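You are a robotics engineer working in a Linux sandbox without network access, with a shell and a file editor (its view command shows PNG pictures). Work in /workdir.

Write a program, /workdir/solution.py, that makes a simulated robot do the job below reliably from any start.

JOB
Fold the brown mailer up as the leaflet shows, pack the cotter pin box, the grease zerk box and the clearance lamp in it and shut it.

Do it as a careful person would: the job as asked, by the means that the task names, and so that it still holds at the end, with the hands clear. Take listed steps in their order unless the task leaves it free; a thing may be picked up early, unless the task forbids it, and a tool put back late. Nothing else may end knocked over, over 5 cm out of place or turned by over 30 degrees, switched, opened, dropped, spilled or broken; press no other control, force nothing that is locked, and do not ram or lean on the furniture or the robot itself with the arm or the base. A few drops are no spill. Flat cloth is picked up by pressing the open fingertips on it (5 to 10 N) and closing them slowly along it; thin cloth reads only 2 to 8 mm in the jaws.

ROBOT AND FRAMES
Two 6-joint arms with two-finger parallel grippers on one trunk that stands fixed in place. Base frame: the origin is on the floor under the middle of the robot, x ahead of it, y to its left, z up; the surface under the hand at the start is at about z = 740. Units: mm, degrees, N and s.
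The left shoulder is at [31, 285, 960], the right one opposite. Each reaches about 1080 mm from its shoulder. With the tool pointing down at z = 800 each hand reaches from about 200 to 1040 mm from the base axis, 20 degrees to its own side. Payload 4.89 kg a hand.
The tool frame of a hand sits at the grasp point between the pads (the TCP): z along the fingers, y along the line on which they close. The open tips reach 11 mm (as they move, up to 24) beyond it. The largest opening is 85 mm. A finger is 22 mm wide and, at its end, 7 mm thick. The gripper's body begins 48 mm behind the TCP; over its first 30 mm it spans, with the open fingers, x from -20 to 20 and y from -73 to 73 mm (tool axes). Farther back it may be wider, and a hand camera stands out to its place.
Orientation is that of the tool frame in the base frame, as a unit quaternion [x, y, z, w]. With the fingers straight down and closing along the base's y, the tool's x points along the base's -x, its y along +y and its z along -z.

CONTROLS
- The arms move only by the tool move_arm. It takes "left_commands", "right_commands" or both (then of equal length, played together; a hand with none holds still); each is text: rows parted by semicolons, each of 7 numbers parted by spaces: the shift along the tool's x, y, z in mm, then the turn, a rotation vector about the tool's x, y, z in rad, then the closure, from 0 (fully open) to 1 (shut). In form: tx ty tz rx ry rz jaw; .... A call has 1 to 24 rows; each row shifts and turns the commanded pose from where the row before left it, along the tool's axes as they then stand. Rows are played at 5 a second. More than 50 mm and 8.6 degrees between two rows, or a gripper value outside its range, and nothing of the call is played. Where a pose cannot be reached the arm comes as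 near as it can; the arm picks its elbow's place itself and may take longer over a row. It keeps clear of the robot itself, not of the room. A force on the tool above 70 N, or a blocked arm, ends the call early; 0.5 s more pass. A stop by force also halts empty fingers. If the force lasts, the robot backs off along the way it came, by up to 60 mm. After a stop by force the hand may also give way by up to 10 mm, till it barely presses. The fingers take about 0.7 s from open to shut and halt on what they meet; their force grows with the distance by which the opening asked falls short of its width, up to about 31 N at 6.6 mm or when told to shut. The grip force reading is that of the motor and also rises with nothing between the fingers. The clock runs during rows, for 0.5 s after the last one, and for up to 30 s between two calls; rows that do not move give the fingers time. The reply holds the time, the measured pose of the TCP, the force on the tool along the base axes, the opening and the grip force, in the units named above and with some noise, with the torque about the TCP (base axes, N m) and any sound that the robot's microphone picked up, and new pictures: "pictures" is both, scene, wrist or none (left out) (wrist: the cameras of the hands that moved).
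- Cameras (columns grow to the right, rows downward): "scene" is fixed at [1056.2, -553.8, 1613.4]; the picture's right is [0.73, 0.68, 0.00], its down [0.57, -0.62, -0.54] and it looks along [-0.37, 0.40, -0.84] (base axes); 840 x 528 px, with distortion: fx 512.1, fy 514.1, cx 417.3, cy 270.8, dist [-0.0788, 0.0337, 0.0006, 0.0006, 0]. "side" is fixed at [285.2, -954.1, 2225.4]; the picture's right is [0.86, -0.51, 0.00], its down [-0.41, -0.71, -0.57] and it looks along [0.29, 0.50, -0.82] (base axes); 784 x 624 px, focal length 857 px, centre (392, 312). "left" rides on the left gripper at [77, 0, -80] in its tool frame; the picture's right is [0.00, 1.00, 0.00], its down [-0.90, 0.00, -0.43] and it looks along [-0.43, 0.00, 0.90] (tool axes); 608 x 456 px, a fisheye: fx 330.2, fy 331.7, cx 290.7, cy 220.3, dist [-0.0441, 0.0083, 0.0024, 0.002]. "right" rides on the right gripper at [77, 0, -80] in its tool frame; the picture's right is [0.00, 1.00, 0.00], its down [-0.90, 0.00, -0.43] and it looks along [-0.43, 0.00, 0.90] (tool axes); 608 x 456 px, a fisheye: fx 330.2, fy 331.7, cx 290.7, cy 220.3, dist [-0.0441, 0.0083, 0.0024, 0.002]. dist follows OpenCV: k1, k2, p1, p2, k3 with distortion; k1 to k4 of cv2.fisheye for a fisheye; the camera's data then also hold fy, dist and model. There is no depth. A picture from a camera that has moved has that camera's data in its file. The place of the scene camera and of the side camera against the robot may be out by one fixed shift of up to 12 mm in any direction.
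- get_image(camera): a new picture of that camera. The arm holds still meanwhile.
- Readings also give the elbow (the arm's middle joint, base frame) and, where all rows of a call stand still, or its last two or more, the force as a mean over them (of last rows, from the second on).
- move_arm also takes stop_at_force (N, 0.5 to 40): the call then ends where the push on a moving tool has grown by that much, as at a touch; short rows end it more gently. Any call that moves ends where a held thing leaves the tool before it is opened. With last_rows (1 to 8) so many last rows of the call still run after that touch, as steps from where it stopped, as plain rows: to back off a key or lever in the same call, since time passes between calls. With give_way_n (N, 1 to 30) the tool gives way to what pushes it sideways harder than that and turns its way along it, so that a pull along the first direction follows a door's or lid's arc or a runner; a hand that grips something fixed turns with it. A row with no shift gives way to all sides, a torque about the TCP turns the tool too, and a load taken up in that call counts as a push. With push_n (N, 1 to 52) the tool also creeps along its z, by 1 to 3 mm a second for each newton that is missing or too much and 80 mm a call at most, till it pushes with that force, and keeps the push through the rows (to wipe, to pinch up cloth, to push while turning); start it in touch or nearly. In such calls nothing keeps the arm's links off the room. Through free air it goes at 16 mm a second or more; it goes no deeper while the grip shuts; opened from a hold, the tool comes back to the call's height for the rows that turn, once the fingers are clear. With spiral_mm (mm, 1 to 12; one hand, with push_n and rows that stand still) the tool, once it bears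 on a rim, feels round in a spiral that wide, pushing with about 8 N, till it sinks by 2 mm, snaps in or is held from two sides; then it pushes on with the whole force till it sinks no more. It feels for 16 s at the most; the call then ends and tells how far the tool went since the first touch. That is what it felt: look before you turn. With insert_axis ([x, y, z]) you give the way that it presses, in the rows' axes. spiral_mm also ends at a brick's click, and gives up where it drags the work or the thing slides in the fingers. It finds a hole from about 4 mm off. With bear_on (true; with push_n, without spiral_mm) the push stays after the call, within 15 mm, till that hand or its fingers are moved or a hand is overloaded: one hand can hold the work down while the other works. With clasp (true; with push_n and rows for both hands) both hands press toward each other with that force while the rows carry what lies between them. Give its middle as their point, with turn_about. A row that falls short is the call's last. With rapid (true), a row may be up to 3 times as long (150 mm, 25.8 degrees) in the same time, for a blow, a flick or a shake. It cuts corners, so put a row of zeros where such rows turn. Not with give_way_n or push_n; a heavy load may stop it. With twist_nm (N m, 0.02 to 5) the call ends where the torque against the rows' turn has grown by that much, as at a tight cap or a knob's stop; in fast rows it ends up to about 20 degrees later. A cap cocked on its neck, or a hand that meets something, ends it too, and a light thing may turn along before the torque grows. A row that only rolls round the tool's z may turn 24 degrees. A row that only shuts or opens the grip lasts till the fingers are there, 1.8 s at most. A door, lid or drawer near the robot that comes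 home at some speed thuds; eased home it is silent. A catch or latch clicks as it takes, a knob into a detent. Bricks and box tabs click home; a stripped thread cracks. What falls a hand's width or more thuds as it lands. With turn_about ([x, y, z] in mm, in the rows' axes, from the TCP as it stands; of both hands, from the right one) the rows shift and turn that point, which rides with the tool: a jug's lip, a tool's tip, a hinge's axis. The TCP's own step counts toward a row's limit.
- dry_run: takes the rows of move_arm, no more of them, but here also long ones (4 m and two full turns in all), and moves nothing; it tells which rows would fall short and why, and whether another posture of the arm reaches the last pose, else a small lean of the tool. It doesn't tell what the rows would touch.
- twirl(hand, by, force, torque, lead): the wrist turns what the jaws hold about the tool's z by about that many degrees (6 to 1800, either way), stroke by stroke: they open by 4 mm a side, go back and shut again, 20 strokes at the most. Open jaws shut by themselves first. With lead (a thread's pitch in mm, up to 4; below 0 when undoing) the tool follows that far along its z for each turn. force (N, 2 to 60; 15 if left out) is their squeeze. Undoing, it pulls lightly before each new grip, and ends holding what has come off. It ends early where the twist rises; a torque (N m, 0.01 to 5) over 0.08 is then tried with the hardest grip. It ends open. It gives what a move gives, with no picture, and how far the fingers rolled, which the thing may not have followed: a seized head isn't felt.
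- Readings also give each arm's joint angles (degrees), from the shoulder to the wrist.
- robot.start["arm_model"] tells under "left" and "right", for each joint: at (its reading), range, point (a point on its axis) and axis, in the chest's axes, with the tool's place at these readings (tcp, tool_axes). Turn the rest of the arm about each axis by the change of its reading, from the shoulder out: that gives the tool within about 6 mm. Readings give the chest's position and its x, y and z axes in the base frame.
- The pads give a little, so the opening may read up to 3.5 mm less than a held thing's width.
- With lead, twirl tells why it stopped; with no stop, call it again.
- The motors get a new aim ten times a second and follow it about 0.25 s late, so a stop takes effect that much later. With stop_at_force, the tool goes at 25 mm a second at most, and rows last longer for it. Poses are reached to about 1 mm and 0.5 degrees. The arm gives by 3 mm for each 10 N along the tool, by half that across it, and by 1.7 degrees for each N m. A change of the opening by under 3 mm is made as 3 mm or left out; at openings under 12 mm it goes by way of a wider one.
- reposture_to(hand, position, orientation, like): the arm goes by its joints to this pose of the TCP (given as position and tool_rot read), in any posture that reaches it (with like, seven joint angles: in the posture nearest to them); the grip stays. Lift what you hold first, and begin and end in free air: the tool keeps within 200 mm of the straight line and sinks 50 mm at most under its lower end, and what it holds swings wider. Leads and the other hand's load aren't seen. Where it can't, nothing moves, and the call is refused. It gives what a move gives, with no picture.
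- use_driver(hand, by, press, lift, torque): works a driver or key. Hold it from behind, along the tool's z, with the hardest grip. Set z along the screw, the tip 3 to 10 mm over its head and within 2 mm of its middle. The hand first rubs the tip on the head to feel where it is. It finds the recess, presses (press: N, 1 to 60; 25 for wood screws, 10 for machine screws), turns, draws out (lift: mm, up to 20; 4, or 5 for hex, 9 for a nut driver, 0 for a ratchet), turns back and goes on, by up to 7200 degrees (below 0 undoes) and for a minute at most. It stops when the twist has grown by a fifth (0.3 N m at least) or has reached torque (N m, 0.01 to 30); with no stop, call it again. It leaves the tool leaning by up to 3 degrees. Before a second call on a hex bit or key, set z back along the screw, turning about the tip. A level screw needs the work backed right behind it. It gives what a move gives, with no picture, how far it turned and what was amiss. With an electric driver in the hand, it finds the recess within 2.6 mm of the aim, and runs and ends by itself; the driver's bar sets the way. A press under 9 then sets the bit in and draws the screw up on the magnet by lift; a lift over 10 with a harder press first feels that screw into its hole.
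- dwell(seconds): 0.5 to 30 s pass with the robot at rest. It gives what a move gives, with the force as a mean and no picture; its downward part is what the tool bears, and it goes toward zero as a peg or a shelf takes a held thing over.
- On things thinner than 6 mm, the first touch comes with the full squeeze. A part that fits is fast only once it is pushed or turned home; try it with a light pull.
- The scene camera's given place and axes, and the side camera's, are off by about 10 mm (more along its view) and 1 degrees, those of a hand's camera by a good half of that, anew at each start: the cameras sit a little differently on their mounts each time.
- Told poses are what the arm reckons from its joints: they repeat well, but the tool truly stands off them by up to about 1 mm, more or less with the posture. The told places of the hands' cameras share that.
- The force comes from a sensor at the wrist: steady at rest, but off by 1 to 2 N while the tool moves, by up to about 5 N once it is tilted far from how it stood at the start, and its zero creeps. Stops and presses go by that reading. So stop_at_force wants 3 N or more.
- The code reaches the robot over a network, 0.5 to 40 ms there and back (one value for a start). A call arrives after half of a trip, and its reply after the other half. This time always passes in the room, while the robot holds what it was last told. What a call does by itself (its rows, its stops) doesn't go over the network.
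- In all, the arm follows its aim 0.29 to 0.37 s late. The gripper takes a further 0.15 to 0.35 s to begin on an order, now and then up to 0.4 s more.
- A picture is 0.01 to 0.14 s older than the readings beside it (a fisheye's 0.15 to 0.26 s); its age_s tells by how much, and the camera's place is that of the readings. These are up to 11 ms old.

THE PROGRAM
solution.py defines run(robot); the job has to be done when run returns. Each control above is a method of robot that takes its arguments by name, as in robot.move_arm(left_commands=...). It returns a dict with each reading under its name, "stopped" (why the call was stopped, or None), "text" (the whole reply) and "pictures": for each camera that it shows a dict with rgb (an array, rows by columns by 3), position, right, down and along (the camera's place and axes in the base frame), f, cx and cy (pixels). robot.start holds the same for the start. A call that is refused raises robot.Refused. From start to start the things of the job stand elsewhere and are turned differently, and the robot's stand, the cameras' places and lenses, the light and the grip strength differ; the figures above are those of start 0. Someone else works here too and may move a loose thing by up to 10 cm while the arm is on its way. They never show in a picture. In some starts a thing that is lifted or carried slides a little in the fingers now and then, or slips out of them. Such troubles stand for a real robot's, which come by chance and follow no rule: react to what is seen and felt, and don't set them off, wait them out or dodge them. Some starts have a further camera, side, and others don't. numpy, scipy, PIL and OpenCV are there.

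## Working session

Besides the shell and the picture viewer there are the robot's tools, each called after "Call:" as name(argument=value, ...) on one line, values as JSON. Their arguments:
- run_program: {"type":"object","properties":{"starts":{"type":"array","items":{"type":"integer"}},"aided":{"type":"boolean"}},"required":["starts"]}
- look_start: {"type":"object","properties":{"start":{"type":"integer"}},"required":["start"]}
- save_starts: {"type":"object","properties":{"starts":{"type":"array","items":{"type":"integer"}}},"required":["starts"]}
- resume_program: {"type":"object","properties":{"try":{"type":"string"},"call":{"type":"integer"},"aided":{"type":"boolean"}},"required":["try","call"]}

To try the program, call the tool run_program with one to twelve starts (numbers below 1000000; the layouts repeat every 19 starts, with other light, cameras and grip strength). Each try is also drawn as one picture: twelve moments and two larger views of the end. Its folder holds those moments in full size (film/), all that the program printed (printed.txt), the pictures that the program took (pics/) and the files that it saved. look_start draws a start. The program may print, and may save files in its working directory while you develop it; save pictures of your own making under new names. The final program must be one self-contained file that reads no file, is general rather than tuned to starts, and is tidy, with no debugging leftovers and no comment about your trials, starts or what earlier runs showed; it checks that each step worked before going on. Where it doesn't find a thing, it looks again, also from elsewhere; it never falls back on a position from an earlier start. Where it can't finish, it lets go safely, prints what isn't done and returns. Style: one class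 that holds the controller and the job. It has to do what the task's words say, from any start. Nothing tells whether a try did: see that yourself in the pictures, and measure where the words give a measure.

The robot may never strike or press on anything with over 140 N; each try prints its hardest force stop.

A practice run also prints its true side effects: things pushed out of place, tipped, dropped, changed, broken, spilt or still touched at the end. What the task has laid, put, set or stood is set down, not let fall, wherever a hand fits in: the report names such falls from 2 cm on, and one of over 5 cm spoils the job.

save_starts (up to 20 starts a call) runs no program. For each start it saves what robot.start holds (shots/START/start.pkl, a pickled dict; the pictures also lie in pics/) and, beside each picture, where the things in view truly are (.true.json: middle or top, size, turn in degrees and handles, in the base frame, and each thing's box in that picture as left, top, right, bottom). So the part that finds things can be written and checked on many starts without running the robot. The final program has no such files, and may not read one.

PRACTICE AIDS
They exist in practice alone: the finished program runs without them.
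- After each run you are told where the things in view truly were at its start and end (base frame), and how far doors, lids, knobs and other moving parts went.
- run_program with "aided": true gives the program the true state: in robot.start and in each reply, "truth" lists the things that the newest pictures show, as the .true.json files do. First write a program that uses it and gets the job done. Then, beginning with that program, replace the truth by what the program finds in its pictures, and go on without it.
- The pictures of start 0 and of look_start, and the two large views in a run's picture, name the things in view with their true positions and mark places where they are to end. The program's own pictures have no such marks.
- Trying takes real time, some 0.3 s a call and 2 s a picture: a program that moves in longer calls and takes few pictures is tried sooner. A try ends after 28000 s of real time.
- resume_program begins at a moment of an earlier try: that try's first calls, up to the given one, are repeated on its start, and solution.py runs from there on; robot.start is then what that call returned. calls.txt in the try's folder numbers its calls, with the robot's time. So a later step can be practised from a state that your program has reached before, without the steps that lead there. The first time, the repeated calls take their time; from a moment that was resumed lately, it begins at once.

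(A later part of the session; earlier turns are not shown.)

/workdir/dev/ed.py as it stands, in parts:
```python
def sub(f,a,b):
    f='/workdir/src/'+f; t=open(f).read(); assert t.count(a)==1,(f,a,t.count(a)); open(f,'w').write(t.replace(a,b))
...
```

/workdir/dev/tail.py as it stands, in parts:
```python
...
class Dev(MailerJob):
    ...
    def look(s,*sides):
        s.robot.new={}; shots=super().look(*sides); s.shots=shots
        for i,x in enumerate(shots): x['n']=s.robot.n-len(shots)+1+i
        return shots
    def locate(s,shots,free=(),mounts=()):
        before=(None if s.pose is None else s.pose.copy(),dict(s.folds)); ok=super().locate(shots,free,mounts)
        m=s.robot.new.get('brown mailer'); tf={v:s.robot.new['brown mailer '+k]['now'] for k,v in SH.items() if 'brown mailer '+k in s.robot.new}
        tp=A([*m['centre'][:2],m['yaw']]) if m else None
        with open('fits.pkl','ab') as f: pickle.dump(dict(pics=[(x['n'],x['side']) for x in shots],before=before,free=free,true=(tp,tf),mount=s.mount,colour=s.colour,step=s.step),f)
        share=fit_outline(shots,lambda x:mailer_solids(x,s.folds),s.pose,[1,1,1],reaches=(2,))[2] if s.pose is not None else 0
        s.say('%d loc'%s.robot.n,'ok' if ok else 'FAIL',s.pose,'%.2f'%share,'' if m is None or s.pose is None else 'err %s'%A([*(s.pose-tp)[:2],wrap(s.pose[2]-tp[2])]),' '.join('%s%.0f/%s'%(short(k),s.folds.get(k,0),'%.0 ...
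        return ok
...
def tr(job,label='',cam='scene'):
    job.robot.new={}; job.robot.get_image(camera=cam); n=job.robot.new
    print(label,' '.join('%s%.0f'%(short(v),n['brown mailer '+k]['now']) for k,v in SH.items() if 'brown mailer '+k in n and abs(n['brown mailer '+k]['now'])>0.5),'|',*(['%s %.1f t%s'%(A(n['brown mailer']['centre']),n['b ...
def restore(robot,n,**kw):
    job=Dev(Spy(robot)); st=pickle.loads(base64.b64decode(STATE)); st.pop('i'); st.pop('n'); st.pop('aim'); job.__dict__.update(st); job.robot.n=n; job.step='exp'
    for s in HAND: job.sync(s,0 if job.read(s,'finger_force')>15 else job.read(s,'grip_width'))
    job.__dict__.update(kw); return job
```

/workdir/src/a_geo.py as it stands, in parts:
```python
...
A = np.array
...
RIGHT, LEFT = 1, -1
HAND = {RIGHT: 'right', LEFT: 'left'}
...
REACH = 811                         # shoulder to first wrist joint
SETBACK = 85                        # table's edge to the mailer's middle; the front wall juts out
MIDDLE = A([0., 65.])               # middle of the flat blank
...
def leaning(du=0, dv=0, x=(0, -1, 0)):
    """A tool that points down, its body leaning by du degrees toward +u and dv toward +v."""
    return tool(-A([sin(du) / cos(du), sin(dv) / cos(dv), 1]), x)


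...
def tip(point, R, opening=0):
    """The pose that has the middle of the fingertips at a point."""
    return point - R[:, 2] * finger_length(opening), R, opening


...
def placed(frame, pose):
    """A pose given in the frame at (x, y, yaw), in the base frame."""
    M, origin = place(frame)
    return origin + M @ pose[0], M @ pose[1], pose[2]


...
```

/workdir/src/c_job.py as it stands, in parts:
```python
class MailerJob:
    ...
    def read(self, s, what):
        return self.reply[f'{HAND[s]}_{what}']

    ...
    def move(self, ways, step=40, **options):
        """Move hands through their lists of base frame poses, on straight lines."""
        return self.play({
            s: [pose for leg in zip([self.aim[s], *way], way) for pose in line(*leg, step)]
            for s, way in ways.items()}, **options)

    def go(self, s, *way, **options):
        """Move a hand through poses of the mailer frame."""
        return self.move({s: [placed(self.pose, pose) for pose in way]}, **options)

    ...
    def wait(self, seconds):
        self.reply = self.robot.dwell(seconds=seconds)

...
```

```bash
cd /workdir; cat src/d_fold.py
```

```text
    # Front and back wall

    @staticmethod
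    def behind_back(angle, low=0):
        """The right finger behind the back wall: far up on the lid, or (low = 1) on the wall."""
        high_body = A([0.85, *(ramp(angle, (15, 90, 140), k) for k in ((.1, .3, .1), (.45, .4, .6)))])
        low_body = A([ramp(angle, (80, 140), k) for k in ((.62, .55), (.58, .3), (.53, .78))])
        body = unit((1 - low) * high_body + low * low_body)
        point, normal = outer_face('back', {'back': angle}, 58 - 8 * low, 252.5 - 136 * low)
        return touch(point, normal, pointing(body), 28 * max(0, -body @ normal))

    @staticmethod
    def behind_front(angle):
        """The right finger under the front wall, or against it once it stands."""
        R = leaning(15, ramp(angle, (90, 150), (-28, -5)))
        point, _ = outer_face('front', {'front': angle}, 35, -ramp(angle, (70, 100), (128.5, 118.5)))
        return tip(point + R @ (11, 0, ramp(angle, (0, 40, 70, 100), (18, 13, 10, 0))), R)

    def raise_back(self):
        """Tip the blank over the table's edge, get a finger under its lid and lift that."""
        self.slide_to(self.goal)
        R = self.behind_back(10)[1]
        self.move({s: [placed(self.pose, pose) for pose in way] for s, way in (
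            (LEFT, [tip((-40, -120, 60), leaning()), tip((-40, -120, 10), leaning())]),
            (RIGHT, [tip((130, 262, 110), R), tip((120, 262, 24), R)]))})
        self.go(LEFT, tip((-40, -120, -5), leaning()), step=3)
        self.go(RIGHT, tip((58, 254, 18), R), step=15)
        self.go(LEFT, tip((-40, -120, 50), leaning()), step=8)
        self.hold_down(LEFT, -65, -10, leaning(-50, -10), 35)
        self.sweep(RIGHT, self.behind_back, 12, 100, 5)
        self.sweep(RIGHT, self.behind_back, 100, 36, 8, 0)
        self.go(RIGHT, shift(self.here(RIGHT), 130, 0, 10), tip((215, 100, 200), R))
        self.folds['back'] = 39
        self.inspect(RIGHT, free=('back', 'lid'))
        if self.folds['back'] < 25:
            self.let_up(LEFT)

    def raise_front(self):
        start = self.behind_front(-8)
        self.go(RIGHT, tip((100, -150, 80), start[1]), shift(start, 0, -30, 60),
                shift(start, 0, -30, 0), start)
        self.sweep(RIGHT, self.behind_front, -8, 100)
        self.sweep(RIGHT, self.behind_front, 100, 42, 8, 0)
        self.go(RIGHT, shift(self.here(RIGHT), 0, -15, 80))
        self.folds['front'] = 49
        self.inspect(RIGHT, free=('front',))

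    def overfold_back(self):
        start = self.behind_back(self.folds['back'] - 6)
        self.go(RIGHT, shift(start, 150, -20, 50), shift(start, 130, 0, 10), start)
        self.sweep(RIGHT, self.behind_back, self.folds['back'] - 6, 128, rest=0)
        self.sweep(RIGHT, lambda low: self.behind_back(128, low), 0, 1, 0.12)
        self.sweep(RIGHT, lambda angle: self.behind_back(angle, 1), 128, 152)
        self.wait(10)
        self.sweep(RIGHT, lambda angle: self.behind_back(angle, 1), 152, 80)
        self.go(RIGHT, shift(self.here(RIGHT), 150, 14, 40), tip((230, 0, 200), leaning(25, 0)))
        self.folds.update({'back': 85, ('back ear', RIGHT): -9, ('back ear', LEFT): -9})

    def overfold_front(self):
        first = self.folds['front'] - 4
        start = self.behind_front(first)
        self.go(RIGHT, shift(start, 30, -20, 70), shift(start, 0, -10, 0), start)
        self.sweep(RIGHT, self.behind_front, first, 150)
        self.wait(10)
        self.sweep(RIGHT, self.behind_front, 150, 65)
        self.go(RIGHT, shift(self.here(RIGHT), 60, -10, 80))
        self.folds.update({'front': 87, ('front ear', RIGHT): -9, ('front ear', LEFT): -9})

    def overfold_walls(self):
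        """Card springs back by almost half, so each wall is bent far past upright."""
        self.hold_down(LEFT, -190, 0, leaning(-30, 0), 40)
        if self.folds['back'] < 78:
            self.overfold_back()
        if self.folds['front'] < 78:
            self.overfold_front()
        self.let_up(LEFT)
        self.inspect(*HAND, free=('front', 'back', 'lid'))

    def stand_walls(self):
        self.persist(self.raise_back, {'back': 25})
        self.persist(self.raise_front, {'front': 25})
        self.let_up(LEFT)
        self.persist(self.overfold_walls, {'back': 78, 'front': 78})

    # Ears and side walls

    def grip_front(self, s, u=38, lean=25):
        """Hold the mailer by its front wall."""
        R = leaning(lean * s, 0, (s, 0, 0))
        seat = tip((u * s, -57, 37), R)
        for _ in range(3):
            self.go(s, *(opened(pose, 38) for pose in (
                tip((200 * s, -80, 170), R), shift(backed(seat, 80), 0, -6, 0), seat)))
            if 1.5 < self.grip(s, 0) < 6:
                self.go(s, shift(seat, 0, 0.5, -1))
                self.folds['front'] = 90
                return
            self.release_front(s)
            self.inspect(*HAND, free=('front',))
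        raise RuntimeError('the front wall is not in the fingers')

    def release_front(self, s):
        self.grip(s, 30)
        out = backed(self.here(s), 80)
        self.go(s, out, opened(tip((215 * s, -80, 170), out[1]), 30))

    def fold_ears(self, s):
        rigid = self.folds.get(('outer', -s), 0) > 45      # else the back wall gives way

        def back(angle):
            body = (s * ramp(angle, (60, 110, 160), (.77, .55, .25)),
                    ramp(angle, (0, 40, 75, 110, 160), (.25, .12, -.17, -.33, -.38)),
                    ramp(angle, (60, 110, 160), (.58, .78, .9)))
            wall = 89 if rigid else ramp(angle, (0, 60, 100, 160), (85, 89, 85, 72))
            face = outer_face(('back ear', s), {'back': wall, ('back ear', s): angle},
                              s * 135.3, ramp(angle, (75, 130), (73.5, 86.5)))
            return touch(*face, tool(-A(body), (0, -1, ramp(angle, (0, 90), (0.5, 0)))))

        def front(angle):
            face = outer_face(('front ear', s), {'front': 90, ('front ear', s): angle},
                              s * 133.8, -100.5)
            return touch(*face, leaning(s * ramp(angle, (90, 160), (25, 20)),
                                        ramp(angle, (0, 90, 160), (-15, -10, 3))))
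        start = back(-24)
        self.go(s, tip((220 * s, -40, 130), start[1]), shift(start, 60 * s, 10, 45), start)
        peak = 157 if rigid else 160
        self.sweep(s, back, -24, peak, 10)
        self.wait(4)
        self.sweep(s, back, peak, 70, 10)
        start = front(-30)
        self.go(s, shift(self.here(s), 50 * s, 0, 75), shift(start, 20 * s, -5, 60), start)
        self.sweep(s, front, -30, 157, 10)
        self.wait(4)
        self.sweep(s, front, 157, 70, 10)
        self.go(s, shift(self.here(s), 50 * s, 0, 55))
        self.folds.update({('front ear', s): 90, ('back ear', s): 90})
        if not rigid:
            self.right_back(s)
        self.inspect(s, free=('back', 'lid', ('front ear', s), ('back ear', s)), v=55)

    def right_back(self, s):
        """Push the back wall upright again."""
        def behind(angle):
            return touch(*outer_face('back', {'back': angle}, 70 * s, 166.5),
                         pointing((0.8 * s, 0.45, 0.4)))
        self.go(s, shift(behind(55), 130 * s, 0, 40), behind(55))
        self.sweep(s, behind, 55, 100)
        self.sweep(s, behind, 100, 70)
        self.go(s, shift(self.here(s), 140 * s, 0, 30))
        self.folds['back'] = 85

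    def raise_side(self, s):
        """The holding hand tilts the mailer; the other gets under the side panel and lifts it."""
        R = leaning(45 * s, 0)
        seat = self.here(-s)

        def tilted(angle):
            Q, pivot = turn((0, -s, 0), angle), A([-99 * s, 0, 0])
            return pivot + Q @ (seat[0] - pivot), Q @ seat[1], 0

        def under(angle):
            if angle > 45:
                return touch(*outer_face(('outer', s), {('outer', s): angle}, 223.2 * s, -25), R)
            rim, _ = outer_face(('outer', s), {('outer', s): angle}, 248.2 * s, -25)
            depth = ramp(angle, (14, 45), (18, 25))
            return tip(rim + (s * 0.707 * (12 - depth), 0, -0.707 * (12 + depth) - 1.5), R)
        start = under(14)
        self.go(s, shift(start, 45 * s, 0, 60), shift(start, 45 * s, 0, 0))
        self.sweep(-s, tilted, 0, 8, 2)
        self.go(s, start, step=15)
        self.sweep(-s, tilted, 8, 0, 2)
        self.sweep(s, under, 14, 97)

    def roll_side(self, s):
        """Roll the side panel over the ears, pinch it and press its tabs home with the palm."""
        def over(angle, opening=58):
            R = leaning(s * ramp(angle, (100, 150), (15, 0)), -5)
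            rim = min(0.75 * angle, 90)
            normal = A([s * cos(angle), 0, sin(angle)])
            point = (A([s * (98.2 - 6.8 * sin(rim)), -5, 74.6 + 6.8 * cos(rim)]) + 1.5 * normal
                     + ramp(angle, (0, 90, 180), (50, 48, 45)) * A([-s * sin(angle), 0, cos(angle)]))
            outline = A([(x, s * y, z) for x in (-10, 10) for y, z in ((-3.5, 0), (3.5, 0), (8.5, -6))])
            point = point - normal * (outline @ R.T @ normal).min()
            return tip(point - R[:, 1] * s * (opening / 2 + 3.5), R, opening)
        self.go(s, over(15, 0))
        self.play({s: [placed(self.pose, over(35))] * 6})
        self.sweep(s, over, 35, 125)
        R = leaning(0, -5)
        self.clicked = False
        for opening, w in ((46, 32), (37, 24), (29, 17), (20, 14)):
            self.play({s: [placed(self.pose, tip((s * (100 - opening / 2), -5, w), R, opening))] * 4})
        for _ in range(3):
            self.play({s: [placed(self.pose, tip((95 * s, -5, 14), R))] * 6})
            self.grip(s, 11)
            self.go(s, opened(tip((95 * s, -5, -8), R), 11), step=1.5, stop_at_force=22)
            self.play({s: [self.aim[s]] * 3})
            if self.clicked:
                break
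            self.go(s, opened(tip((92 * s, -5, 14), R), 16))
        self.grip(s, 26)
        self.go(s, opened(tip((95 * s, -5, 92), R), 26))
        self.folds.update({('outer', s): 90, ('rim', s): 92, ('inner', s): 88})

    def press_rim(self, s):
        R = leaning(0, -5)
        self.play({s: [placed(self.pose, tip((91 * s, -5, 84), R))] * 5})
        self.go(s, tip((91 * s, -5, 65), R), step=1.5, stop_at_force=20)
        self.go(s, shift(self.here(s), 0, -10, 45), tip((215 * s, -60, 170), R))

    def lock_side(self, s):
        def close():
            self.raise_side(s)
            self.roll_side(s)
            self.press_rim(s)
            self.inspect(s, free=('back', 'lid', ('outer', s)))
        self.grip_front(-s)
        self.inspect(s, free=('back', 'lid'))
        self.persist(lambda: self.fold_ears(s), {('front ear', s): 70, ('back ear', s): 70})
        self.persist(close, {('outer', s): 80})
        self.release_front(-s)
        self.inspect(*HAND, free=('back', 'lid'))

    # Packing

    def local(self, name):
        """A thing's u, v and turn in the mailer frame."""
        M, origin = place(self.pose)
        pose = self.things[name]
        return A([*(pose[:2] - origin[:2]) @ M[:2, :2], wrap(pose[2] - self.pose[2] - 90, 180)])

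    def berth(self, u, v=4):
        return A([*moved(self.pose, (u, v)), self.pose[2] + 90])

    def inside(self, name):
        return (np.abs(self.local(name)[:2]) < (90, 55)).all()

    def bring(self, s, name, u):
        """Carry a thing round the lid and set it down in the mailer, unless it slips.

        Beside a wall there is room for the hand only if it tilts the thing.
        """
        R, tilt = leaning(0, -12), BERTHS[name][1]
        self.go(-s, tip((-s * 300, -45, 255), leaning(-25 * s, 0)))
        if self.inside(name):
            self.go(s, tip((0, -8, 130), R))
            self.pick(s, name, CARD)
            way = []
        else:
            side, back, _ = self.local(name)
            side = s * max(abs(side), 290)
            self.go(s, tip((s * 300, -30, 150), R), tip((side, min(back, 220), 130), R))
            self.pick(s, name)
            back = min(self.local(name)[1], 220)
            way = [self.grasp_pose(name, self.berth(*at), lift) for at, lift in (
                ((side, back), 19), ((side, -5), 19), ((s * 170, -5), 19), ((s * 165, -5), 86))]
        way += [self.grasp_pose(name, self.berth(0, -5), 86)]
        if not self.carry(name, shift(self.aim[s], 0, 0, 19), *way):
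            return
        self.things[name] = self.berth(0, -5)
        self.spot(s, name, 70, 86)
        v = 4 - np.clip(self.local(name)[1] + 5, -12, 12)       # it may be held off its middle
        if not self.carry(name, self.grasp_pose(name, self.berth(u, v), 75, tilt)):
            return
        for end in (self.berth(u + off, v) for off in (0, 3, -3, 6, -6)):
            if not self.carry(name, self.grasp_pose(name, end, 24, tilt)):
                return
            if self.lower(name, end, CARD, tilt) < 7:
                break
        self.release(name)

    def nudge(self, s, name, u):
        """Slide a thing in the mailer by a finger on its top, the other hand backing the wall."""
        now, v, _ = self.local(name)
        stop = touch(A([-s * 99.7, 0, 25]), A([-s, 0, 0]), leaning(-50 * s, 0), 0.5)
        start, end = (tip((at[0], at[1], CARD + THINGS[name][2] - 2.5), leaning(-at[0] / 3, -12))
                      for at in ((now, v), (u, 4)))
        self.go(-s, shift(stop, -70 * s, 0, 90), shift(stop, -15 * s, 0, 0), stop)
        self.go(s, shift(start, 0, 0, 100), shift(start, 0, 0, 35))
        self.go(s, shift(start, 0, 0, -3), step=3, stop_at_force=6)
        self.go(s, shift(end, 0, 0, self.here(s)[0][2] - start[0][2] - 1), step=8)
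        self.go(s, shift(end, 0, 0, 40))
        self.go(-s, shift(stop, -15 * s, 0, 0), shift(stop, -130 * s, -20, 130))

    def check_on(self, s, name):
        """Find where a thing lies now: in the mailer, or else on the table."""
        u, v, w = self.here(s)[0]
        if abs(u) > 150:
            self.go(s, shift(self.here(s), 0, 0, max(130 - w, 0)),
                    tip((s * max(abs(u), 300), min(v, 220), 150), leaning(0, -12)),
                    tip((s * 300, -50, 150), leaning(0, -12)))
        else:
            self.go(s, shift(self.here(s), 0, -10, max(140 - w, 0)))
        self.go(s, tip((-s * 25, -22, 135), leaning(0, -14, (s, 0, 0))))
        expected, self.things[name] = self.things[name], self.berth(0, 0)
        found = self.spot(s, name, 125, CARD) is not None and self.inside(name)
        self.go(s, tip((s * 215, -70, 180), leaning(0, -14, (s, -1, 0))))
        self.inspect(*HAND, free=('lid',))
        if not found:
            self.things[name] = expected
            if self.spot(s, name, 400) is None:
                self.things[name] = find_thing(self.overview(), name, (750, 0), 720)
                self.park(*HAND)
                self.expect(self.things[name] is not None, f'the {name} is not to be found')

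    def pack(self, name):
        """The two boxes go to the sides, the lamp between them."""
        place_u, tilt = BERTHS[name]
        if not tilt:
            place_u = np.mean([self.local(other)[0] - np.sign(BERTHS[other][0]) * THINGS[other][1] / 2
                               for other in THINGS if other != name]).clip(-15, 15)
        for attempt in range(7):
            u, v, angle = self.local(name)
            s = RIGHT if u > 0 else LEFT
            square = abs(angle) < 14 or abs(angle) > 40 or attempt > 4
            if not self.inside(name):
                self.bring(s, name, place_u)
            elif square and abs(u - place_u) < 6 + 2 * attempt and -9 < v < 19:
                return
            elif abs(u) < 22 and abs(angle) < 40:
                self.bring(s, name, place_u)
            else:
                target = place_u if square else 0
                s = RIGHT if u > target else LEFT
                self.nudge(s, name, target)
            self.check_on(s, name)
        self.expect(self.inside(name), f'the {name} does not get into the mailer')

    # Wings, tuck flap and lid

    def fold_wing(self, s, peak=163):
        def behind(angle):
            folds = {'back': 90, ('wing', s): angle,
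                     'lid': ramp(angle, (0, 20, 60, 90, 120, 150, 170), (0, 9, 6, 0, -6, -10, -11))}
            around, up = (ramp(angle, (0, 90, 170), k) for k in ((30, -5, -38), (25, 20, 15)))
            return touch(*outer_face(('wing', s), folds, s * 133.8, 191.5),
                         pointing((s * cos(around) * cos(up), sin(around) * cos(up), sin(up))))
        start = behind(-25)
        self.go(s, tip((260 * s, -60, 170), start[1]), shift(start, 90 * s, 10, 20), start)
        self.sweep(s, behind, -25, peak, 10)
        self.wait(3)
        self.sweep(s, behind, peak, 70, 10)
        self.go(s, shift(self.here(s), 130 * s, 0, 30))
        self.folds['wing', s] = 95

    def fold_flap(self, peak=105):
        def pinch(angle, opening=0):
            Q, t = panel_frame('flap', {'back': 90, 'lid': ramp(angle, (0, 70), (0, -15)),
                                        'flap': angle})
            R = tool(Q @ (-cos(55), -sin(55), 0), Q[:, 0])
            return opened(tip(t + Q @ (42, 261, 1.5), R), opening)
        start = pinch(0, 38)
        self.go(RIGHT, opened(tip((240, -20, 260), start[1]), 38), backed(start, 90), start)
        if 1.5 < self.grip(RIGHT, 0) < 6:
            self.sweep(RIGHT, pinch, 0, peak, 7)
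            self.wait(3)
            self.sweep(RIGHT, pinch, peak, 55, 7)
            self.folds['flap'] = 52
        self.grip(RIGHT, 38)
        self.go(RIGHT, backed(self.here(RIGHT), 100))

    def crease_left(self):
        self.grip_front(RIGHT, 14, 8)
        self.fold_wing(LEFT)
        self.release_front(RIGHT)
        self.inspect(*HAND, free=('lid', ('wing', LEFT)))

    def crease_right(self):
        self.grip_front(LEFT, 14, 8)
        if self.folds.get('flap', 0) < 35:
            self.fold_flap()
        if self.folds.get(('wing', RIGHT), 0) < 84:
            self.fold_wing(RIGHT)
        self.release_front(LEFT)
        self.inspect(*HAND, free=('lid', 'flap', ('wing', LEFT), ('wing', RIGHT)))

    def crease_lid(self):
        self.persist(self.crease_left, {('wing', LEFT): 84})
        self.persist(self.crease_right, {'flap': 35, ('wing', RIGHT): 84})

    def shut_lid(self):
        """One open hand spans lid and flap, curls the flap in and steers it behind the wall."""
        span, u = 62, -12

        def fork(on_lid, way):
            R = tool(np.cross((1, 0, 0), way), (1, 0, 0))
            return tip(on_lid + way * span / 2, R, span)

        def curling(step):
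            lid, flap, down = (ramp(step, range(len(CURL)), column) for column in CURL.T)
            folds = {'back': 90, 'lid': lid, 'flap': flap}
            back = np.sqrt(span ** 2 - (down * sin(flap)) ** 2) - down * cos(flap)
            on_flap = outer_face('flap', folds, u, 239 + down)[0]
            way = unit(on_flap - outer_face('lid', folds, u, 239 - back)[0])
            steepest = ramp(step, (0, 3), (8, 27))
            if way[2] > sin(steepest):
                way = A([0, -cos(steepest), sin(steepest)])
            return fork(on_flap - way * span, way)

        def pressing(lid):
            slope = ramp(lid, (76, 80), (last_slope, 15))
            back = ramp(lid, (76, 80, 86), (62, 54, 50))
            return fork(outer_face('lid', {'back': 90, 'lid': lid}, u, 239 - back)[0],
                        A([0, -cos(slope), sin(slope)]))
        R = pointing((-0.68, 0.47, 0.56))
        stop = touch(A([-35, 58.5, 45]), A([0, 1, 0]), R)
        self.go(LEFT, tip((-240, 60, 150), R), tip((-170, 130, 90), R), shift(stop, 0, 25, 0), stop)
        first = min(ramp(self.folds['lid'] - 4, CURL[:, 0], range(len(CURL))), len(CURL) - 2)
        start = curling(first)
        self.go(RIGHT, tip((200, 20, 280), start[1], span), shift(start, 0, 0, 45), start)
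        self.sweep(RIGHT, curling, first, len(CURL) - 1, 0.25, 0)
        last_slope = np.degrees(np.arcsin(self.here(RIGHT)[1][2, 1]))
        self.sweep(RIGHT, pressing, 76, 92, 1)
        self.go(RIGHT, shift(self.here(RIGHT), 0, 0, 90))
        self.go(LEFT, shift(stop, 0, 25, 0), tip((-170, 130, 90), R), tip((-240, 60, 150), R))
        self.folds.update({'lid': 90, 'flap': 90})
        self.inspect(*HAND, free=('lid',))

    # The job

    def steps(self):
        return [('laying the blank out', self.lay_out),
                ('front and back wall', self.stand_walls),
                ('right side wall', lambda: self.lock_side(RIGHT)),
                ('left side wall', lambda: self.lock_side(LEFT)),
                *((f'packing the {name}', lambda name=name: self.pack(name)) for name in THINGS),
                ('wings and tuck flap', self.crease_lid),
                ('shutting the lid', lambda: self.persist(self.shut_lid, {'lid': 86}))]

    def let_go(self, s):
        """Set down what a hand holds, open it and draw it back."""
        self.wait(0.5)
        self.sync(s)
        if self.carrier == s:
            down = TABLE + 25 - self.aim[s][0][2]
            self.move({s: [shift(self.aim[s], 0, 0, down)]}, step=4, stop_at_force=4)
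            self.carrier = None
        self.grip(s, self.read(s, 'grip_width') + 12)
        away = backed(self.aim[s], 90)
        self.move({s: [away, shift(away, -40, -s * 60, 60)]}, step=20)

    def run(self):
        steps = self.steps()
        try:
            while steps:
                steps[0][1]()
                del steps[0]
            print('The mailer is folded, packed and shut.')
        except (RuntimeError, self.robot.Refused) as trouble:
            print(f'Stopped: {trouble}. Not done: ' + ', '.join(name for name, _ in steps) + '.')
            for s in HAND:
                try:
                    self.let_go(s)
                except (RuntimeError, self.robot.Refused) as trouble:
                    print(f'The {HAND[s]} hand is not clear: {trouble}.')


def run(robot):
    MailerJob(robot).run()
```

```bash
cd /workdir; cat mk.sh ex.sh dev/tail.py; cat dev/e1.py; cat dev/ed.py; cat dev/off.py dev/show.py; ls runs | tail -20
```

```text
#!/bin/bash
# usage: mk.sh [last step] [state.pkl] ; V=0 for quiet
cd /workdir; cat src/*.py dev/tail.py > solution.py
python3 - "$@" <<'P'
import sys,base64,pickle,os
a=sys.argv[1:]; st=open(a[1],'rb').read() if len(a)>1 else b''
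open('solution.py','a').write('VERBOSE=%s; LAST=%s; STATE=%r\n'%(os.environ.get('V','1'),a[0] if a else 99,base64.b64encode(st).decode()))
if st: print('resume at call',pickle.loads(st)['n'])
P
python3 -m py_compile solution.py
#!/bin/bash
# usage: ex.sh exp.py state.pkl
cd /workdir; ./mk.sh 99 $2 >/dev/null; cat $1 >> solution.py; python3 -m py_compile solution.py


import pickle, base64, traceback, time
np.set_printoptions(precision=1, suppress=True, linewidth=200)
SH = {'front wall':'front','back wall':'back','lid':'lid','tuck flap':'flap'}
for _s,_h in HAND.items():
    SH.update({f'{_h} front ear':('front ear',_s),f'{_h} back ear':('back ear',_s),f'{_h} outer wall':('outer',_s),f'{_h} wall top':('rim',_s),f'{_h} inner wall':('inner',_s),f'{_h} lid wing':('wing',_s)})
def short(k): return k[0].upper()+k[1] if isinstance(k,str) else 'lr'[k[1]>0]+''.join(w[0] for w in k[0].split())
class Spy:
    def __init__(s, robot): s.r=robot; s.start=robot.start; s.Refused=robot.Refused; s.n=0; s.T={}; s.new={}; s.log=open('log.txt','w'); s.note(robot.start)
    def note(s,r):
        for t in r.get('truth') or []: s.T[t['name']]=s.new[t['name']]=t
    def __getattr__(s,k):
        def f(**kw):
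            r=getattr(s.r,k)(**kw); s.n+=1; s.note(r)
            if k!='get_image':
                ex=[l[:200] for l in r['text'].split('chest axes')[-1].split('\n')[1:] if l.strip()]
                fr=[x.name for x in traceback.extract_stack()[:-1] if x.name not in('play','move','go','sweep','<lambda>','run','<module>')][-2:]
                s.log.write('%d t%.0f %s %s\n'%(s.n,r['clock'],'/'.join(fr),' | '.join('%s %s F%s w%s f%s'%(h[0],A(r[h+'_position']),A(r[h+'_ft_force']),r[h+'_grip_width'],r[h+'_finger_force']) for h in ('left','right') if h+'_commands' in kw))+''.join('      >> %s\n'%e for e in ex)); s.log.flush()
            return r
        return f
class Dev(MailerJob):
    def say(s,*a):
        t=' '.join(str(x) for x in a); s.robot.log.write('# '+t+'\n')
        if VERBOSE: print(t)
    def look(s,*sides):
        s.robot.new={}; shots=super().look(*sides); s.shots=shots
        for i,x in enumerate(shots): x['n']=s.robot.n-len(shots)+1+i
        return shots
    def locate(s,shots,free=(),mounts=()):
        before=(None if s.pose is None else s.pose.copy(),dict(s.folds)); ok=super().locate(shots,free,mounts)
        m=s.robot.new.get('brown mailer'); tf={v:s.robot.new['brown mailer '+k]['now'] for k,v in SH.items() if 'brown mailer '+k in s.robot.new}
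        tp=A([*m['centre'][:2],m['yaw']]) if m else None
        with open('fits.pkl','ab') as f: pickle.dump(dict(pics=[(x['n'],x['side']) for x in shots],before=before,free=free,true=(tp,tf),mount=s.mount,colour=s.colour,step=s.step),f)
        share=fit_outline(shots,lambda x:mailer_solids(x,s.folds),s.pose,[1,1,1],reaches=(2,))[2] if s.pose is not None else 0
        s.say('%d loc'%s.robot.n,'ok' if ok else 'FAIL',s.pose,'%.2f'%share,'' if m is None or s.pose is None else 'err %s'%A([*(s.pose-tp)[:2],wrap(s.pose[2]-tp[2])]),' '.join('%s%.0f/%s'%(short(k),s.folds.get(k,0),'%.0f'%tf[k] if k in tf else '?') for k in PANELS if k in free or k in tf and abs(tf[k]-s.folds.get(k,0))>4))
        return ok
    def spot(s,h,name,radius,lift=0):
        off=super().spot(h,name,radius,lift); t=s.robot.new.get(name); p=s.things[name]
        s.say('%d spot'%s.robot.n,name[:6],None if off is None else '%.0f'%off,s.local(name),'' if t is None else 'err %s z%.0f'%(A([*(p[:2]-t['centre'][:2]),wrap(p[2]-t['yaw'],180)]),t['centre'][2]-748))
        return off
    def expect(s,ok,msg):
        if not ok: s.say('EXPECT',msg); super().expect(ok,msg)
    def lower(s,*a):
        h=super().lower(*a); s.say('%d lowered %.1f'%(s.robot.n,h)); return h
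    def make_room(s):
        g=super().make_room(); s.say('goal',g,'edge',s.edge,'leaflet',s.leaflet); return g
KEEP=('goal','mount','colour','edge','leaflet','pose','folds','things','carrier','aim')
def run(robot):
    job=Dev(Spy(robot)); first=0
    if STATE:
        st=pickle.loads(base64.b64decode(STATE)); first=st.pop('i'); job.robot.n=st.pop('n'); job.__dict__.update(st)
    steps=job.steps()
    try:
        for i,(name,step) in list(enumerate(steps))[first:LAST]:
            job.step=name; pickle.dump(dict({k:getattr(job,k) for k in KEEP},i=i,n=job.robot.n),open('state%d.pkl'%i,'wb'))
            job.say('==',i,name,'call',job.robot.n); step()
        if i+1<len(steps): pickle.dump(dict({k:getattr(job,k) for k in KEEP},i=i+1,n=job.robot.n),open('state%d.pkl'%(i+1),'wb'))
        print('DONE',job.robot.n)
    except RuntimeError as e:
        print('FAILED',name,job.robot.n,e,[x.name for x in traceback.extract_tb(e.__traceback__)][1:])
        robot.get_image(camera='scene')
def tr(job,label='',cam='scene'):
    job.robot.new={}; job.robot.get_image(camera=cam); n=job.robot.new
    print(label,' '.join('%s%.0f'%(short(v),n['brown mailer '+k]['now']) for k,v in SH.items() if 'brown mailer '+k in n and abs(n['brown mailer '+k]['now'])>0.5),'|',*(['%s %.1f t%s'%(A(n['brown mailer']['centre']),n['brown mailer']['yaw'],n['brown mailer'].get('tilt'))] if 'brown mailer' in n else []),job.robot.n)
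def restore(robot,n,**kw):
    job=Dev(Spy(robot)); st=pickle.loads(base64.b64decode(STATE)); st.pop('i'); st.pop('n'); st.pop('aim'); job.__dict__.update(st); job.robot.n=n; job.step='exp'
    for s in HAND: job.sync(s,0 if job.read(s,'finger_force')>15 else job.read(s,'grip_width'))
    job.__dict__.update(kw); return job
def run(robot):
    j=restore(robot,174,pose=A([624.7,-59.9,-89.])); s=RIGHT
    def st(l): tr(j,'%s z%s w%s f%s F%s %s'%(l,j.read(s,'position')[2],j.read(s,'grip_width'),j.read(s,'finger_force'),j.read(s,'ft_force'),re.findall('heard.*|stopped.*',j.reply['text'])))
    R = leaning(0, -5)
    for w in (8,6,5,4,3,2,1):
        j.play({s: [placed(j.pose, tip((s * 95, -5, w), R, 10))] * 3}); st(w)
    tr(j,'','left')
    j.grip(s, 26); st('open')
def sub(f,a,b):
    f='/workdir/src/'+f; t=open(f).read(); assert t.count(a)==1,(f,a,t.count(a)); open(f,'w').write(t.replace(a,b))
def between(f,a,b,new):
    f='/workdir/src/'+f; t=open(f).read(); assert t.count(a)==1,(f,a,t.count(a)); i=t.index(a); j=t.index(b,i) if b else len(t); open(f,'w').write(t[:i]+new+t[j:])
import sys,glob,json,time
exec(open('/workdir/src/a_geo.py').read()+open('/workdir/src/b_vis.py').read())
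np.set_printoptions(precision=2,suppress=True,linewidth=200)
def load(f):
    p=json.load(open(f[:-4]+'.json')); p['rgb']=cv2.imread(f)[...,::-1]; s=make_shot(p); s['side']=1 if 'right' in f.split('/')[-1] else -1; s['rgb']=p['rgb']; s['file']=f; return s
def loadrun(d,lo=1,hi=10**6):
    fs=[f for f in sorted(glob.glob(d+'/pics/*.png'),key=lambda f:int(f.split('/')[-1].split('_')[0])) if ('left' in f or 'right' in f) and lo<=int(f.split('/')[-1].split('_')[0])<=hi]
    S=[load(f) for f in fs]; fix={1:np.zeros(6),-1:np.zeros(6)}; col={}
    for s in S:
        if s['side'] not in col: col[s['side']]=table_colour(s)
        tint(s,*col[s['side']]); s['fix']=fix[s['side']]
    return S,fix,col
def overlay(s,solids,z=2):
    im=cv2.resize(np.ascontiguousarray(s['rgb'][...,::-1]),None,fx=z,fy=z,interpolation=cv2.INTER_CUBIC)
    m=silhouette(s,solids,z); im[(m>0)&(cv2.erode(m,np.ones((3,3)))==0)]=(0,0,255); return im
DEBUG=0
import pickle
def picmap(d,n0=0):
    ns=[int(l.split()[0]) for l in open(d+'/calls.txt') if 'get_image' in l]
    fs=sorted([f for f in glob.glob(d+'/pics/*.png') if not f.split('/')[-1].startswith('000')],key=lambda f:int(f.split('/')[-1].split('_')[0]))
    return dict(zip(ns[-len(fs):],fs))
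def fits(d):
    out=[]; f=open(d+'/fits.pkl','rb')
    try:
        while True: out.append(pickle.load(f))
    except EOFError: return out
def getshot(d,n,F=None):
    F=F or fits(d); r=([x for x in F if x['pics'][-1][0]<=n] or F)[-1]
    s=load(picmap(d)[n]); tint(s,*r['colour'][s['side']]); s['fix']=r['mount'][s['side']].copy(); return s
def rdir(k): return glob.glob(f'/workdir/runs/{k}*')[0]
from off import *; from mont import mont
d=rdir(sys.argv[1]); m=picmap(d); mont([m[int(n.split('@')[0])]+('@'+n.split('@')[1] if '@' in n else '') for n in sys.argv[4:]],cols=int(sys.argv[2]),h=int(sys.argv[3]))
033_start3
033_start4
033_start8
034_start12
035_start12
036_start14
036_start3
036_start7
037_start3
038_start3
039_start3
040_start3
041_start3
042_start3
043_start0
043_start1
043_start2
043_start5
043_start6
043_start9
```

```bash
cd /workdir; ls runs/043_start2 runs/043_start2/film; tail -30 runs/043_start2/log.txt; cat dev/mont.py; cat last.sh
```

```text
runs/043_start2:
calls.txt
film
film.png
fits.pkl
log.txt
pics
printed.txt
solution.py
state0.pkl
state1.pkl
state2.pkl
state3.pkl
state4.pkl
state5.pkl
state6.pkl
state7.pkl
state8.pkl

runs/043_start2/film:
00_0s.png
01_25s.png
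02_55s.png
03_96s.png
04_126s.png
05_164s.png
06_210s.png
07_265s.png
08_328s.png
09_453s.png
10_562s.png
11_672s.png
323 t606 fold_flap/grip r [683.1 -19.2 952.6] F[0.9 0.2 3.4] w38.0 f0.4
324 t607 crease_right/fold_flap r [ 632.5  -79.3 1011. ] F[1.1 0.8 3.1] w38.0 f0.0
325 t613 crease_right/fold_wing r [ 602.  -234.8  926.8] F[-1.4 -1.2 -2.6] w0.0 f28.7
326 t616 crease_right/fold_wing r [ 739.6 -102.6  885.8] F[-1.8 -1.6 -3.3] w0.0 f28.5
327 t621 crease_right/fold_wing r [670.6 -27.5 883.9] F[-0.9 -1.1  3.3] w0.0 f28.5
328 t625 fold_wing/wait 
329 t628 crease_right/fold_wing r [650.6 -97.2 880.3] F[-1.1 -0.5 -0.4] w0.0 f28.7
330 t630 crease_right/fold_wing r [ 659.  -225.9  910.9] F[-1.1 -0.3 -0.4] w0.0 f28.7
331 t632 release_front/grip l [572.   47.2 799.8] F[ 0.   0.1 -0.1] w30.0 f0.1
332 t634 crease_right/release_front l [535.6 246.2 933.7] F[-0.1 -0.6  0.3] w30.0 f0.1
333 t637 inspect/park l [ 570.4  255.4 1016.5] F[-0.2 -0.1 -1. ] w0.0 f29.3 | r [ 601.2 -193.8 1015.2] F[-0.3  0.5  0.8] w0.0 f28.8
334 t638 look/wait 
# 336 loc ok [629.9  33.7 -86.1] 0.98 err [ 0.9  0.7 -0.1] Li-1/? Fl49/50 rw93/96 lw94/94
# == 8 shutting the lid call 336
337 t643 persist/shut_lid l [705.5  89.7 797.8] F[-3.5 -0.2 -4.2] w0.0 f29.3
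338 t648 persist/shut_lid r [683.6  49.5 967.2] F[-0.5 -0.3 -0.9] w61.9 f0.1
339 t654 persist/shut_lid r [615.8  44.5 863. ] F[-3.5  0.6  8. ] w63.8 f5.0
340 t658 persist/shut_lid r [606.2  43.9 851.6] F[0.2 0.6 2.1] w62.3 f0.7
      >> stopped in row 14 (right hand): the held thing left the tool; the commanded pose is now the measured one
341 t659 persist/shut_lid r [609.   44.3 851.6] F[-1.6 -1.4  8.1] w63.8 f6.2
342 t660 persist/shut_lid r [606.3  44.5 852.9] F[-0.3 -0.3 -1.3] w61.9 f0.6
      >> stopped in row 6 (right hand): the held thing left the tool; the commanded pose is now the measured one
343 t664 persist/shut_lid r [602.8  43.9 842.6] F[ 2.5 -0.1  4. ] w63.8 f2.5
344 t665 persist/shut_lid r [601.2  43.7 900.5] F[-0.3 -0.8 -2.4] w61.9 f0.1
      >> stopped in row 3 (right hand): the held thing left the tool; the commanded pose is now the measured one
345 t666 persist/shut_lid r [600.9  43.9 930. ] F[-0.9 -0.2 -2. ] w61.9 f0.1
346 t668 persist/shut_lid l [683.3 294.  903.5] F[-3.7 -0.6 -3.7] w0.0 f28.7
347 t671 inspect/park l [ 568.7  254.3 1017.1] F[-0.6 -0.2 -0.8] w0.0 f28.9 | r [ 600.1 -193.9 1017.1] F[-0.1  0.8  1.2] w0.0 f28.9
348 t672 look/wait 
# 350 loc ok [613.   33.2 -85.1] 0.87 err [-0.   0.2 -0.1] Li90/79
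import sys,cv2,numpy as np
def mont(files,out='/workdir/v/a.png',cols=2,h=456):
    ims=[]
    for f in files:
        crop=None
        if '@' in f: f,c=f.split('@'); crop=[int(x) for x in c.split(',')]
        im=cv2.imread(f)
        if crop: im=im[crop[1]:crop[3],crop[0]:crop[2]]
        im=cv2.resize(im,(int(im.shape[1]*h/im.shape[0]),h),interpolation=cv2.INTER_CUBIC); cv2.putText(im,f.split('/')[-1],(5,14),0,.5,(0,0,255),1); ims.append(im)
    rows=[np.hstack(ims[i:i+cols]) for i in range(0,len(ims),cols)]; W=max(r.shape[1] for r in rows)
    cv2.imwrite(out,np.vstack([np.pad(r,((0,0),(0,W-r.shape[1]),(0,0))) for r in rows]))
if __name__=='__main__': mont(sys.argv[3:],cols=int(sys.argv[1]),h=int(sys.argv[2]))
#!/bin/bash
ls -d /workdir/runs/* | sort | tail -1
```

```bash
cd /workdir/dev; cat > /tmp/e.py <<'E'
from ed import *
sub('a_geo.py','SETBACK = 85 ','SETBACK = 83 ')
E
PYTHONPATH=. python3 /tmp/e.py; cd ..; cat > dev/e1.py <<'E'
def run(robot):
    j=restore(robot,350,pose=A([613.,33.2,-85.1])); s=RIGHT
    j.folds.update({'lid':90,'flap':90})
    def st(l): tr(j,'%s z%s w%s f%s F%s %s'%(l,j.read(s,'position')[2],j.read(s,'grip_width'),j.read(s,'finger_force'),j.read(s,'ft_force'),re.findall('heard.*|stopped.*',j.reply['text'])))
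    def low():
        j.move({h:[placed(j.pose,tip((230*h,-10,130),leaning(55*h,0)))] for h in HAND})
        j.locate(j.look(*HAND),('lid',))
    low()
    R=leaning()
    j.go(s,tip((150,-42,150),R),tip((0,-42,125),R),tip((0,-42,104),R))
    for F in (6,10,15):
        j.go(s,tip((0,-42,66),R),step=2,stop_at_force=F); st('press %d'%F)
        j.go(s,tip((0,-42,104),R)); j.wait(2); st('up')
    j.go(s,tip((150,-42,150),R))
    low()
E
./ex.sh dev/e1.py runs/043_start2/state8.pkl
```

```text
(no output)
```

Call:
resume_program(try="043_start2", call=350, aided=true)

```text
start 2: the program ran to its end; ended at 701 s after 25 calls; force stops 0; side effects: none; picture: runs/044_start2/film.png
truly, at the start (base frame, mm): brown mailer middle [676.0, 27.0, 741.0], turned -56.0 degrees; cotter pin box middle [853.0, 310.0, 748.0], turned -54.0 degrees; brown mailer inside top [679.0, 29.0, 743.0], turned -56.0 degrees; grease zerk box middle [792.0, 478.0, 748.0], turned -173.0 degrees; clearance lamp middle [677.0, -259.0, 748.0], turned -44.0 degrees; brown mailer left inner wall middle [556.0, 205.0, 741.0], turned to 0.0 degrees (shut 90.0, open 0.0); brown mailer left wall top middle [578.0, 172.0, 741.0], turned to 0.0 degrees (shut 90.0, open 0.0); brown mailer left back ear middle [685.0, 178.0, 741.0], turned to 0.0 degrees (shut 90.0, open 0.0); brown mailer left outer wall middle [600.0, 139.0, 741.0], turned to -0.0 degrees (shut 90.0, open 0.0); brown mailer right front ear middle [667.0, -124.0, 741.0], turned to -0.0 degrees (shut 90.0, open 0.0); brown mailer left lid wing middle [765.0, 225.0, 741.0], turned to 0.0 degrees (shut 90.0, open 0.0); brown mailer front wall middle [599.0, -25.0, 741.0], turned to -0.0 degrees (shut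 90.0, open 0.0); brown mailer left front ear middle [533.0, 76.0, 741.0], turned to -0.0 degrees (shut 90.0, open 0.0); brown mailer right outer wall middle [751.0, -85.0, 741.0], turned to -0.0 degrees (shut 90.0, open 0.0); brown mailer right wall top middle [773.0, -118.0, 741.0], turned to 0.0 degrees (shut 90.0, open 0.0); brown mailer right inner wall middle [795.0, -150.0, 741.0], turned to 0.0 degrees (shut 90.0, open 0.0)
truly, at the end (base frame, mm): brown mailer middle [613.0, 33.0, 741.0], turned -85.0 degrees; cotter pin box middle [619.0, 85.0, 751.0], turned 4.0 degrees; brown mailer inside top [617.0, 34.0, 743.0], turned -85.0 degrees; grease zerk box middle [623.0, -26.0, 751.0], turned -177.0 degrees; clearance lamp middle [618.0, 28.0, 751.0], turned 4.0 degrees; brown mailer right wall top middle [621.0, -62.0, 814.0], turned to 94.5 degrees (shut 90.0, open 0.0); brown mailer left wall top middle [605.0, 128.0, 814.0], turned to 93.1 degrees (shut 90.0, open 0.0); brown mailer right outer wall middle [621.0, -65.0, 778.0], turned to 89.7 degrees (shut 90.0, open 0.0); brown mailer right lid wing middle [617.0, -51.0, 797.0], turned to 95.5 degrees (shut 90.0, open 0.0); brown mailer left outer wall middle [605.0, 132.0, 778.0], turned to 89.6 degrees (shut 90.0, open 0.0); brown mailer left lid wing middle [604.0, 118.0, 797.0], turned to 93.4 degrees (shut 90.0, open 0.0); brown mailer right front ear middle [589.0, -64.0, 777.0], turned to 89.5 degrees (shut 90.0, open 0.0); brown mailer left front ear middle [574.0, 126.0, 777.0], turned to 89.5 degrees (shut 90.0, open 0.0); brown mailer left inner wall middle [606.0, 124.0, 778.0], turned to 86.4 degrees (shut 90.0, open 0.0); brown mailer left back ear middle [636.0, 131.0, 776.0], turned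 to 89.5 degrees (shut 90.0, open 0.0); brown mailer lid middle [615.0, 33.0, 824.0], turned to 79.9 degrees (shut 90.0, open 0.0)
truly, parts that move: brown mailer left inner wall turns from 90 (shut) to 0 (open) degrees: 0 at the start, 0 to 108.9 on the way, 86.4 at the end; brown mailer left wall top turns from 90 (shut) to 0 (open) degrees: 0 at the start, -0.6 to 99.3 on the way, 93.1 at the end; brown mailer left back ear turns from 90 (shut) to 0 (open) degrees: 0 at the start, -20.5 to 159.8 on the way, 89.5 at the end; brown mailer left outer wall turns from 90 (shut) to 0 (open) degrees: -0 at the start, -0.1 to 90.4 on the way, 89.6 at the end; brown mailer right front ear turns from 90 (shut) to 0 (open) degrees: -0 at the start, -18.1 to 155.3 on the way, 89.5 at the end; brown mailer left lid wing turns from 90 (shut) to 0 (open) degrees: 0 at the start, 0 to 163.2 on the way, 93.4 at the end; brown mailer front wall turns from 90 (shut) to 0 (open) degrees: -0 at the start, -4.6 to 144.5 on the way, 89.4 at the end; brown mailer left front ear turns from 90 (shut) to 0 (open) degrees: -0 at the start, -18.1 to 153 on the way, 89.5 at the end
354 loc ok [613.5  35.  -85.2] 0.83 err [ 0.5  2.  -0.2] Li91/79
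press 6 z857.6 w0.0 f26.0 F[0.9, 0.4, 1.7] ["stopped in row 9 (right hand): the force on the tool changed by as much as was asked; the commanded pose now lies on the row's line, as far along as the tool got"] Fr89 Ba91 Li80 Fl99 rfe90 rr94 rw96 lfe90 lr93 li86 lw93 | [613.  33. 741.] -85.0 t0 357
up z867.6 w0.0 f29.3 F[-0.3, 0.5, 0.1] [] Fr89 Ba91 Li79 Fl99 rfe90 rr94 rw96 lfe90 lr93 li86 lw93 | [613.  33. 741.] -85.0 t0 360
press 10 z857.4 w0.0 f25.5 F[0.8, 0.5, 2.8] ["stopped in row 10 (right hand): the force on the tool changed by as much as was asked; the commanded pose now lies on the row's line, as far along as the tool got"] Fr89 Ba91 Li80 Fl98 rfe90 rr94 rw96 lfe90 lr93 li86 lw93 | [613.  33. 741.] -85.0 t0 362
up z866.9 w0.0 f29.3 F[-0.3, 0.5, -0.3] [] Fr89 Ba91 Li80 Fl98 rfe90 rr94 rw96 lfe90 lr93 li86 lw93 | [613.  33. 741.] -85.0 t0 365
press 15 z857.2 w0.0 f26.0 F[0.4, -0.1, 2.8] ["stopped in row 11 (right hand): the force on the tool changed by as much as was asked; the commanded pose now lies on the row's line, as far along as the tool got"] Fr89 Ba90 Li80 Fl98 rfe90 rr94 rw96 lfe90 lr93 li86 lw93 | [613.  33. 741.] -85.0 t0 367
up z867.2 w0.0 f29.3 F[-0.2, 0.0, -0.1] [] Fr89 Ba90 Li80 Fl98 rfe90 rr94 rw96 lfe90 lr93 li86 lw93 | [613.  33. 741.] -85.0 t0 370
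375 loc ok [614.   33.8 -85.1] 0.89 err [ 1.   0.8 -0.1] Li92/80
```

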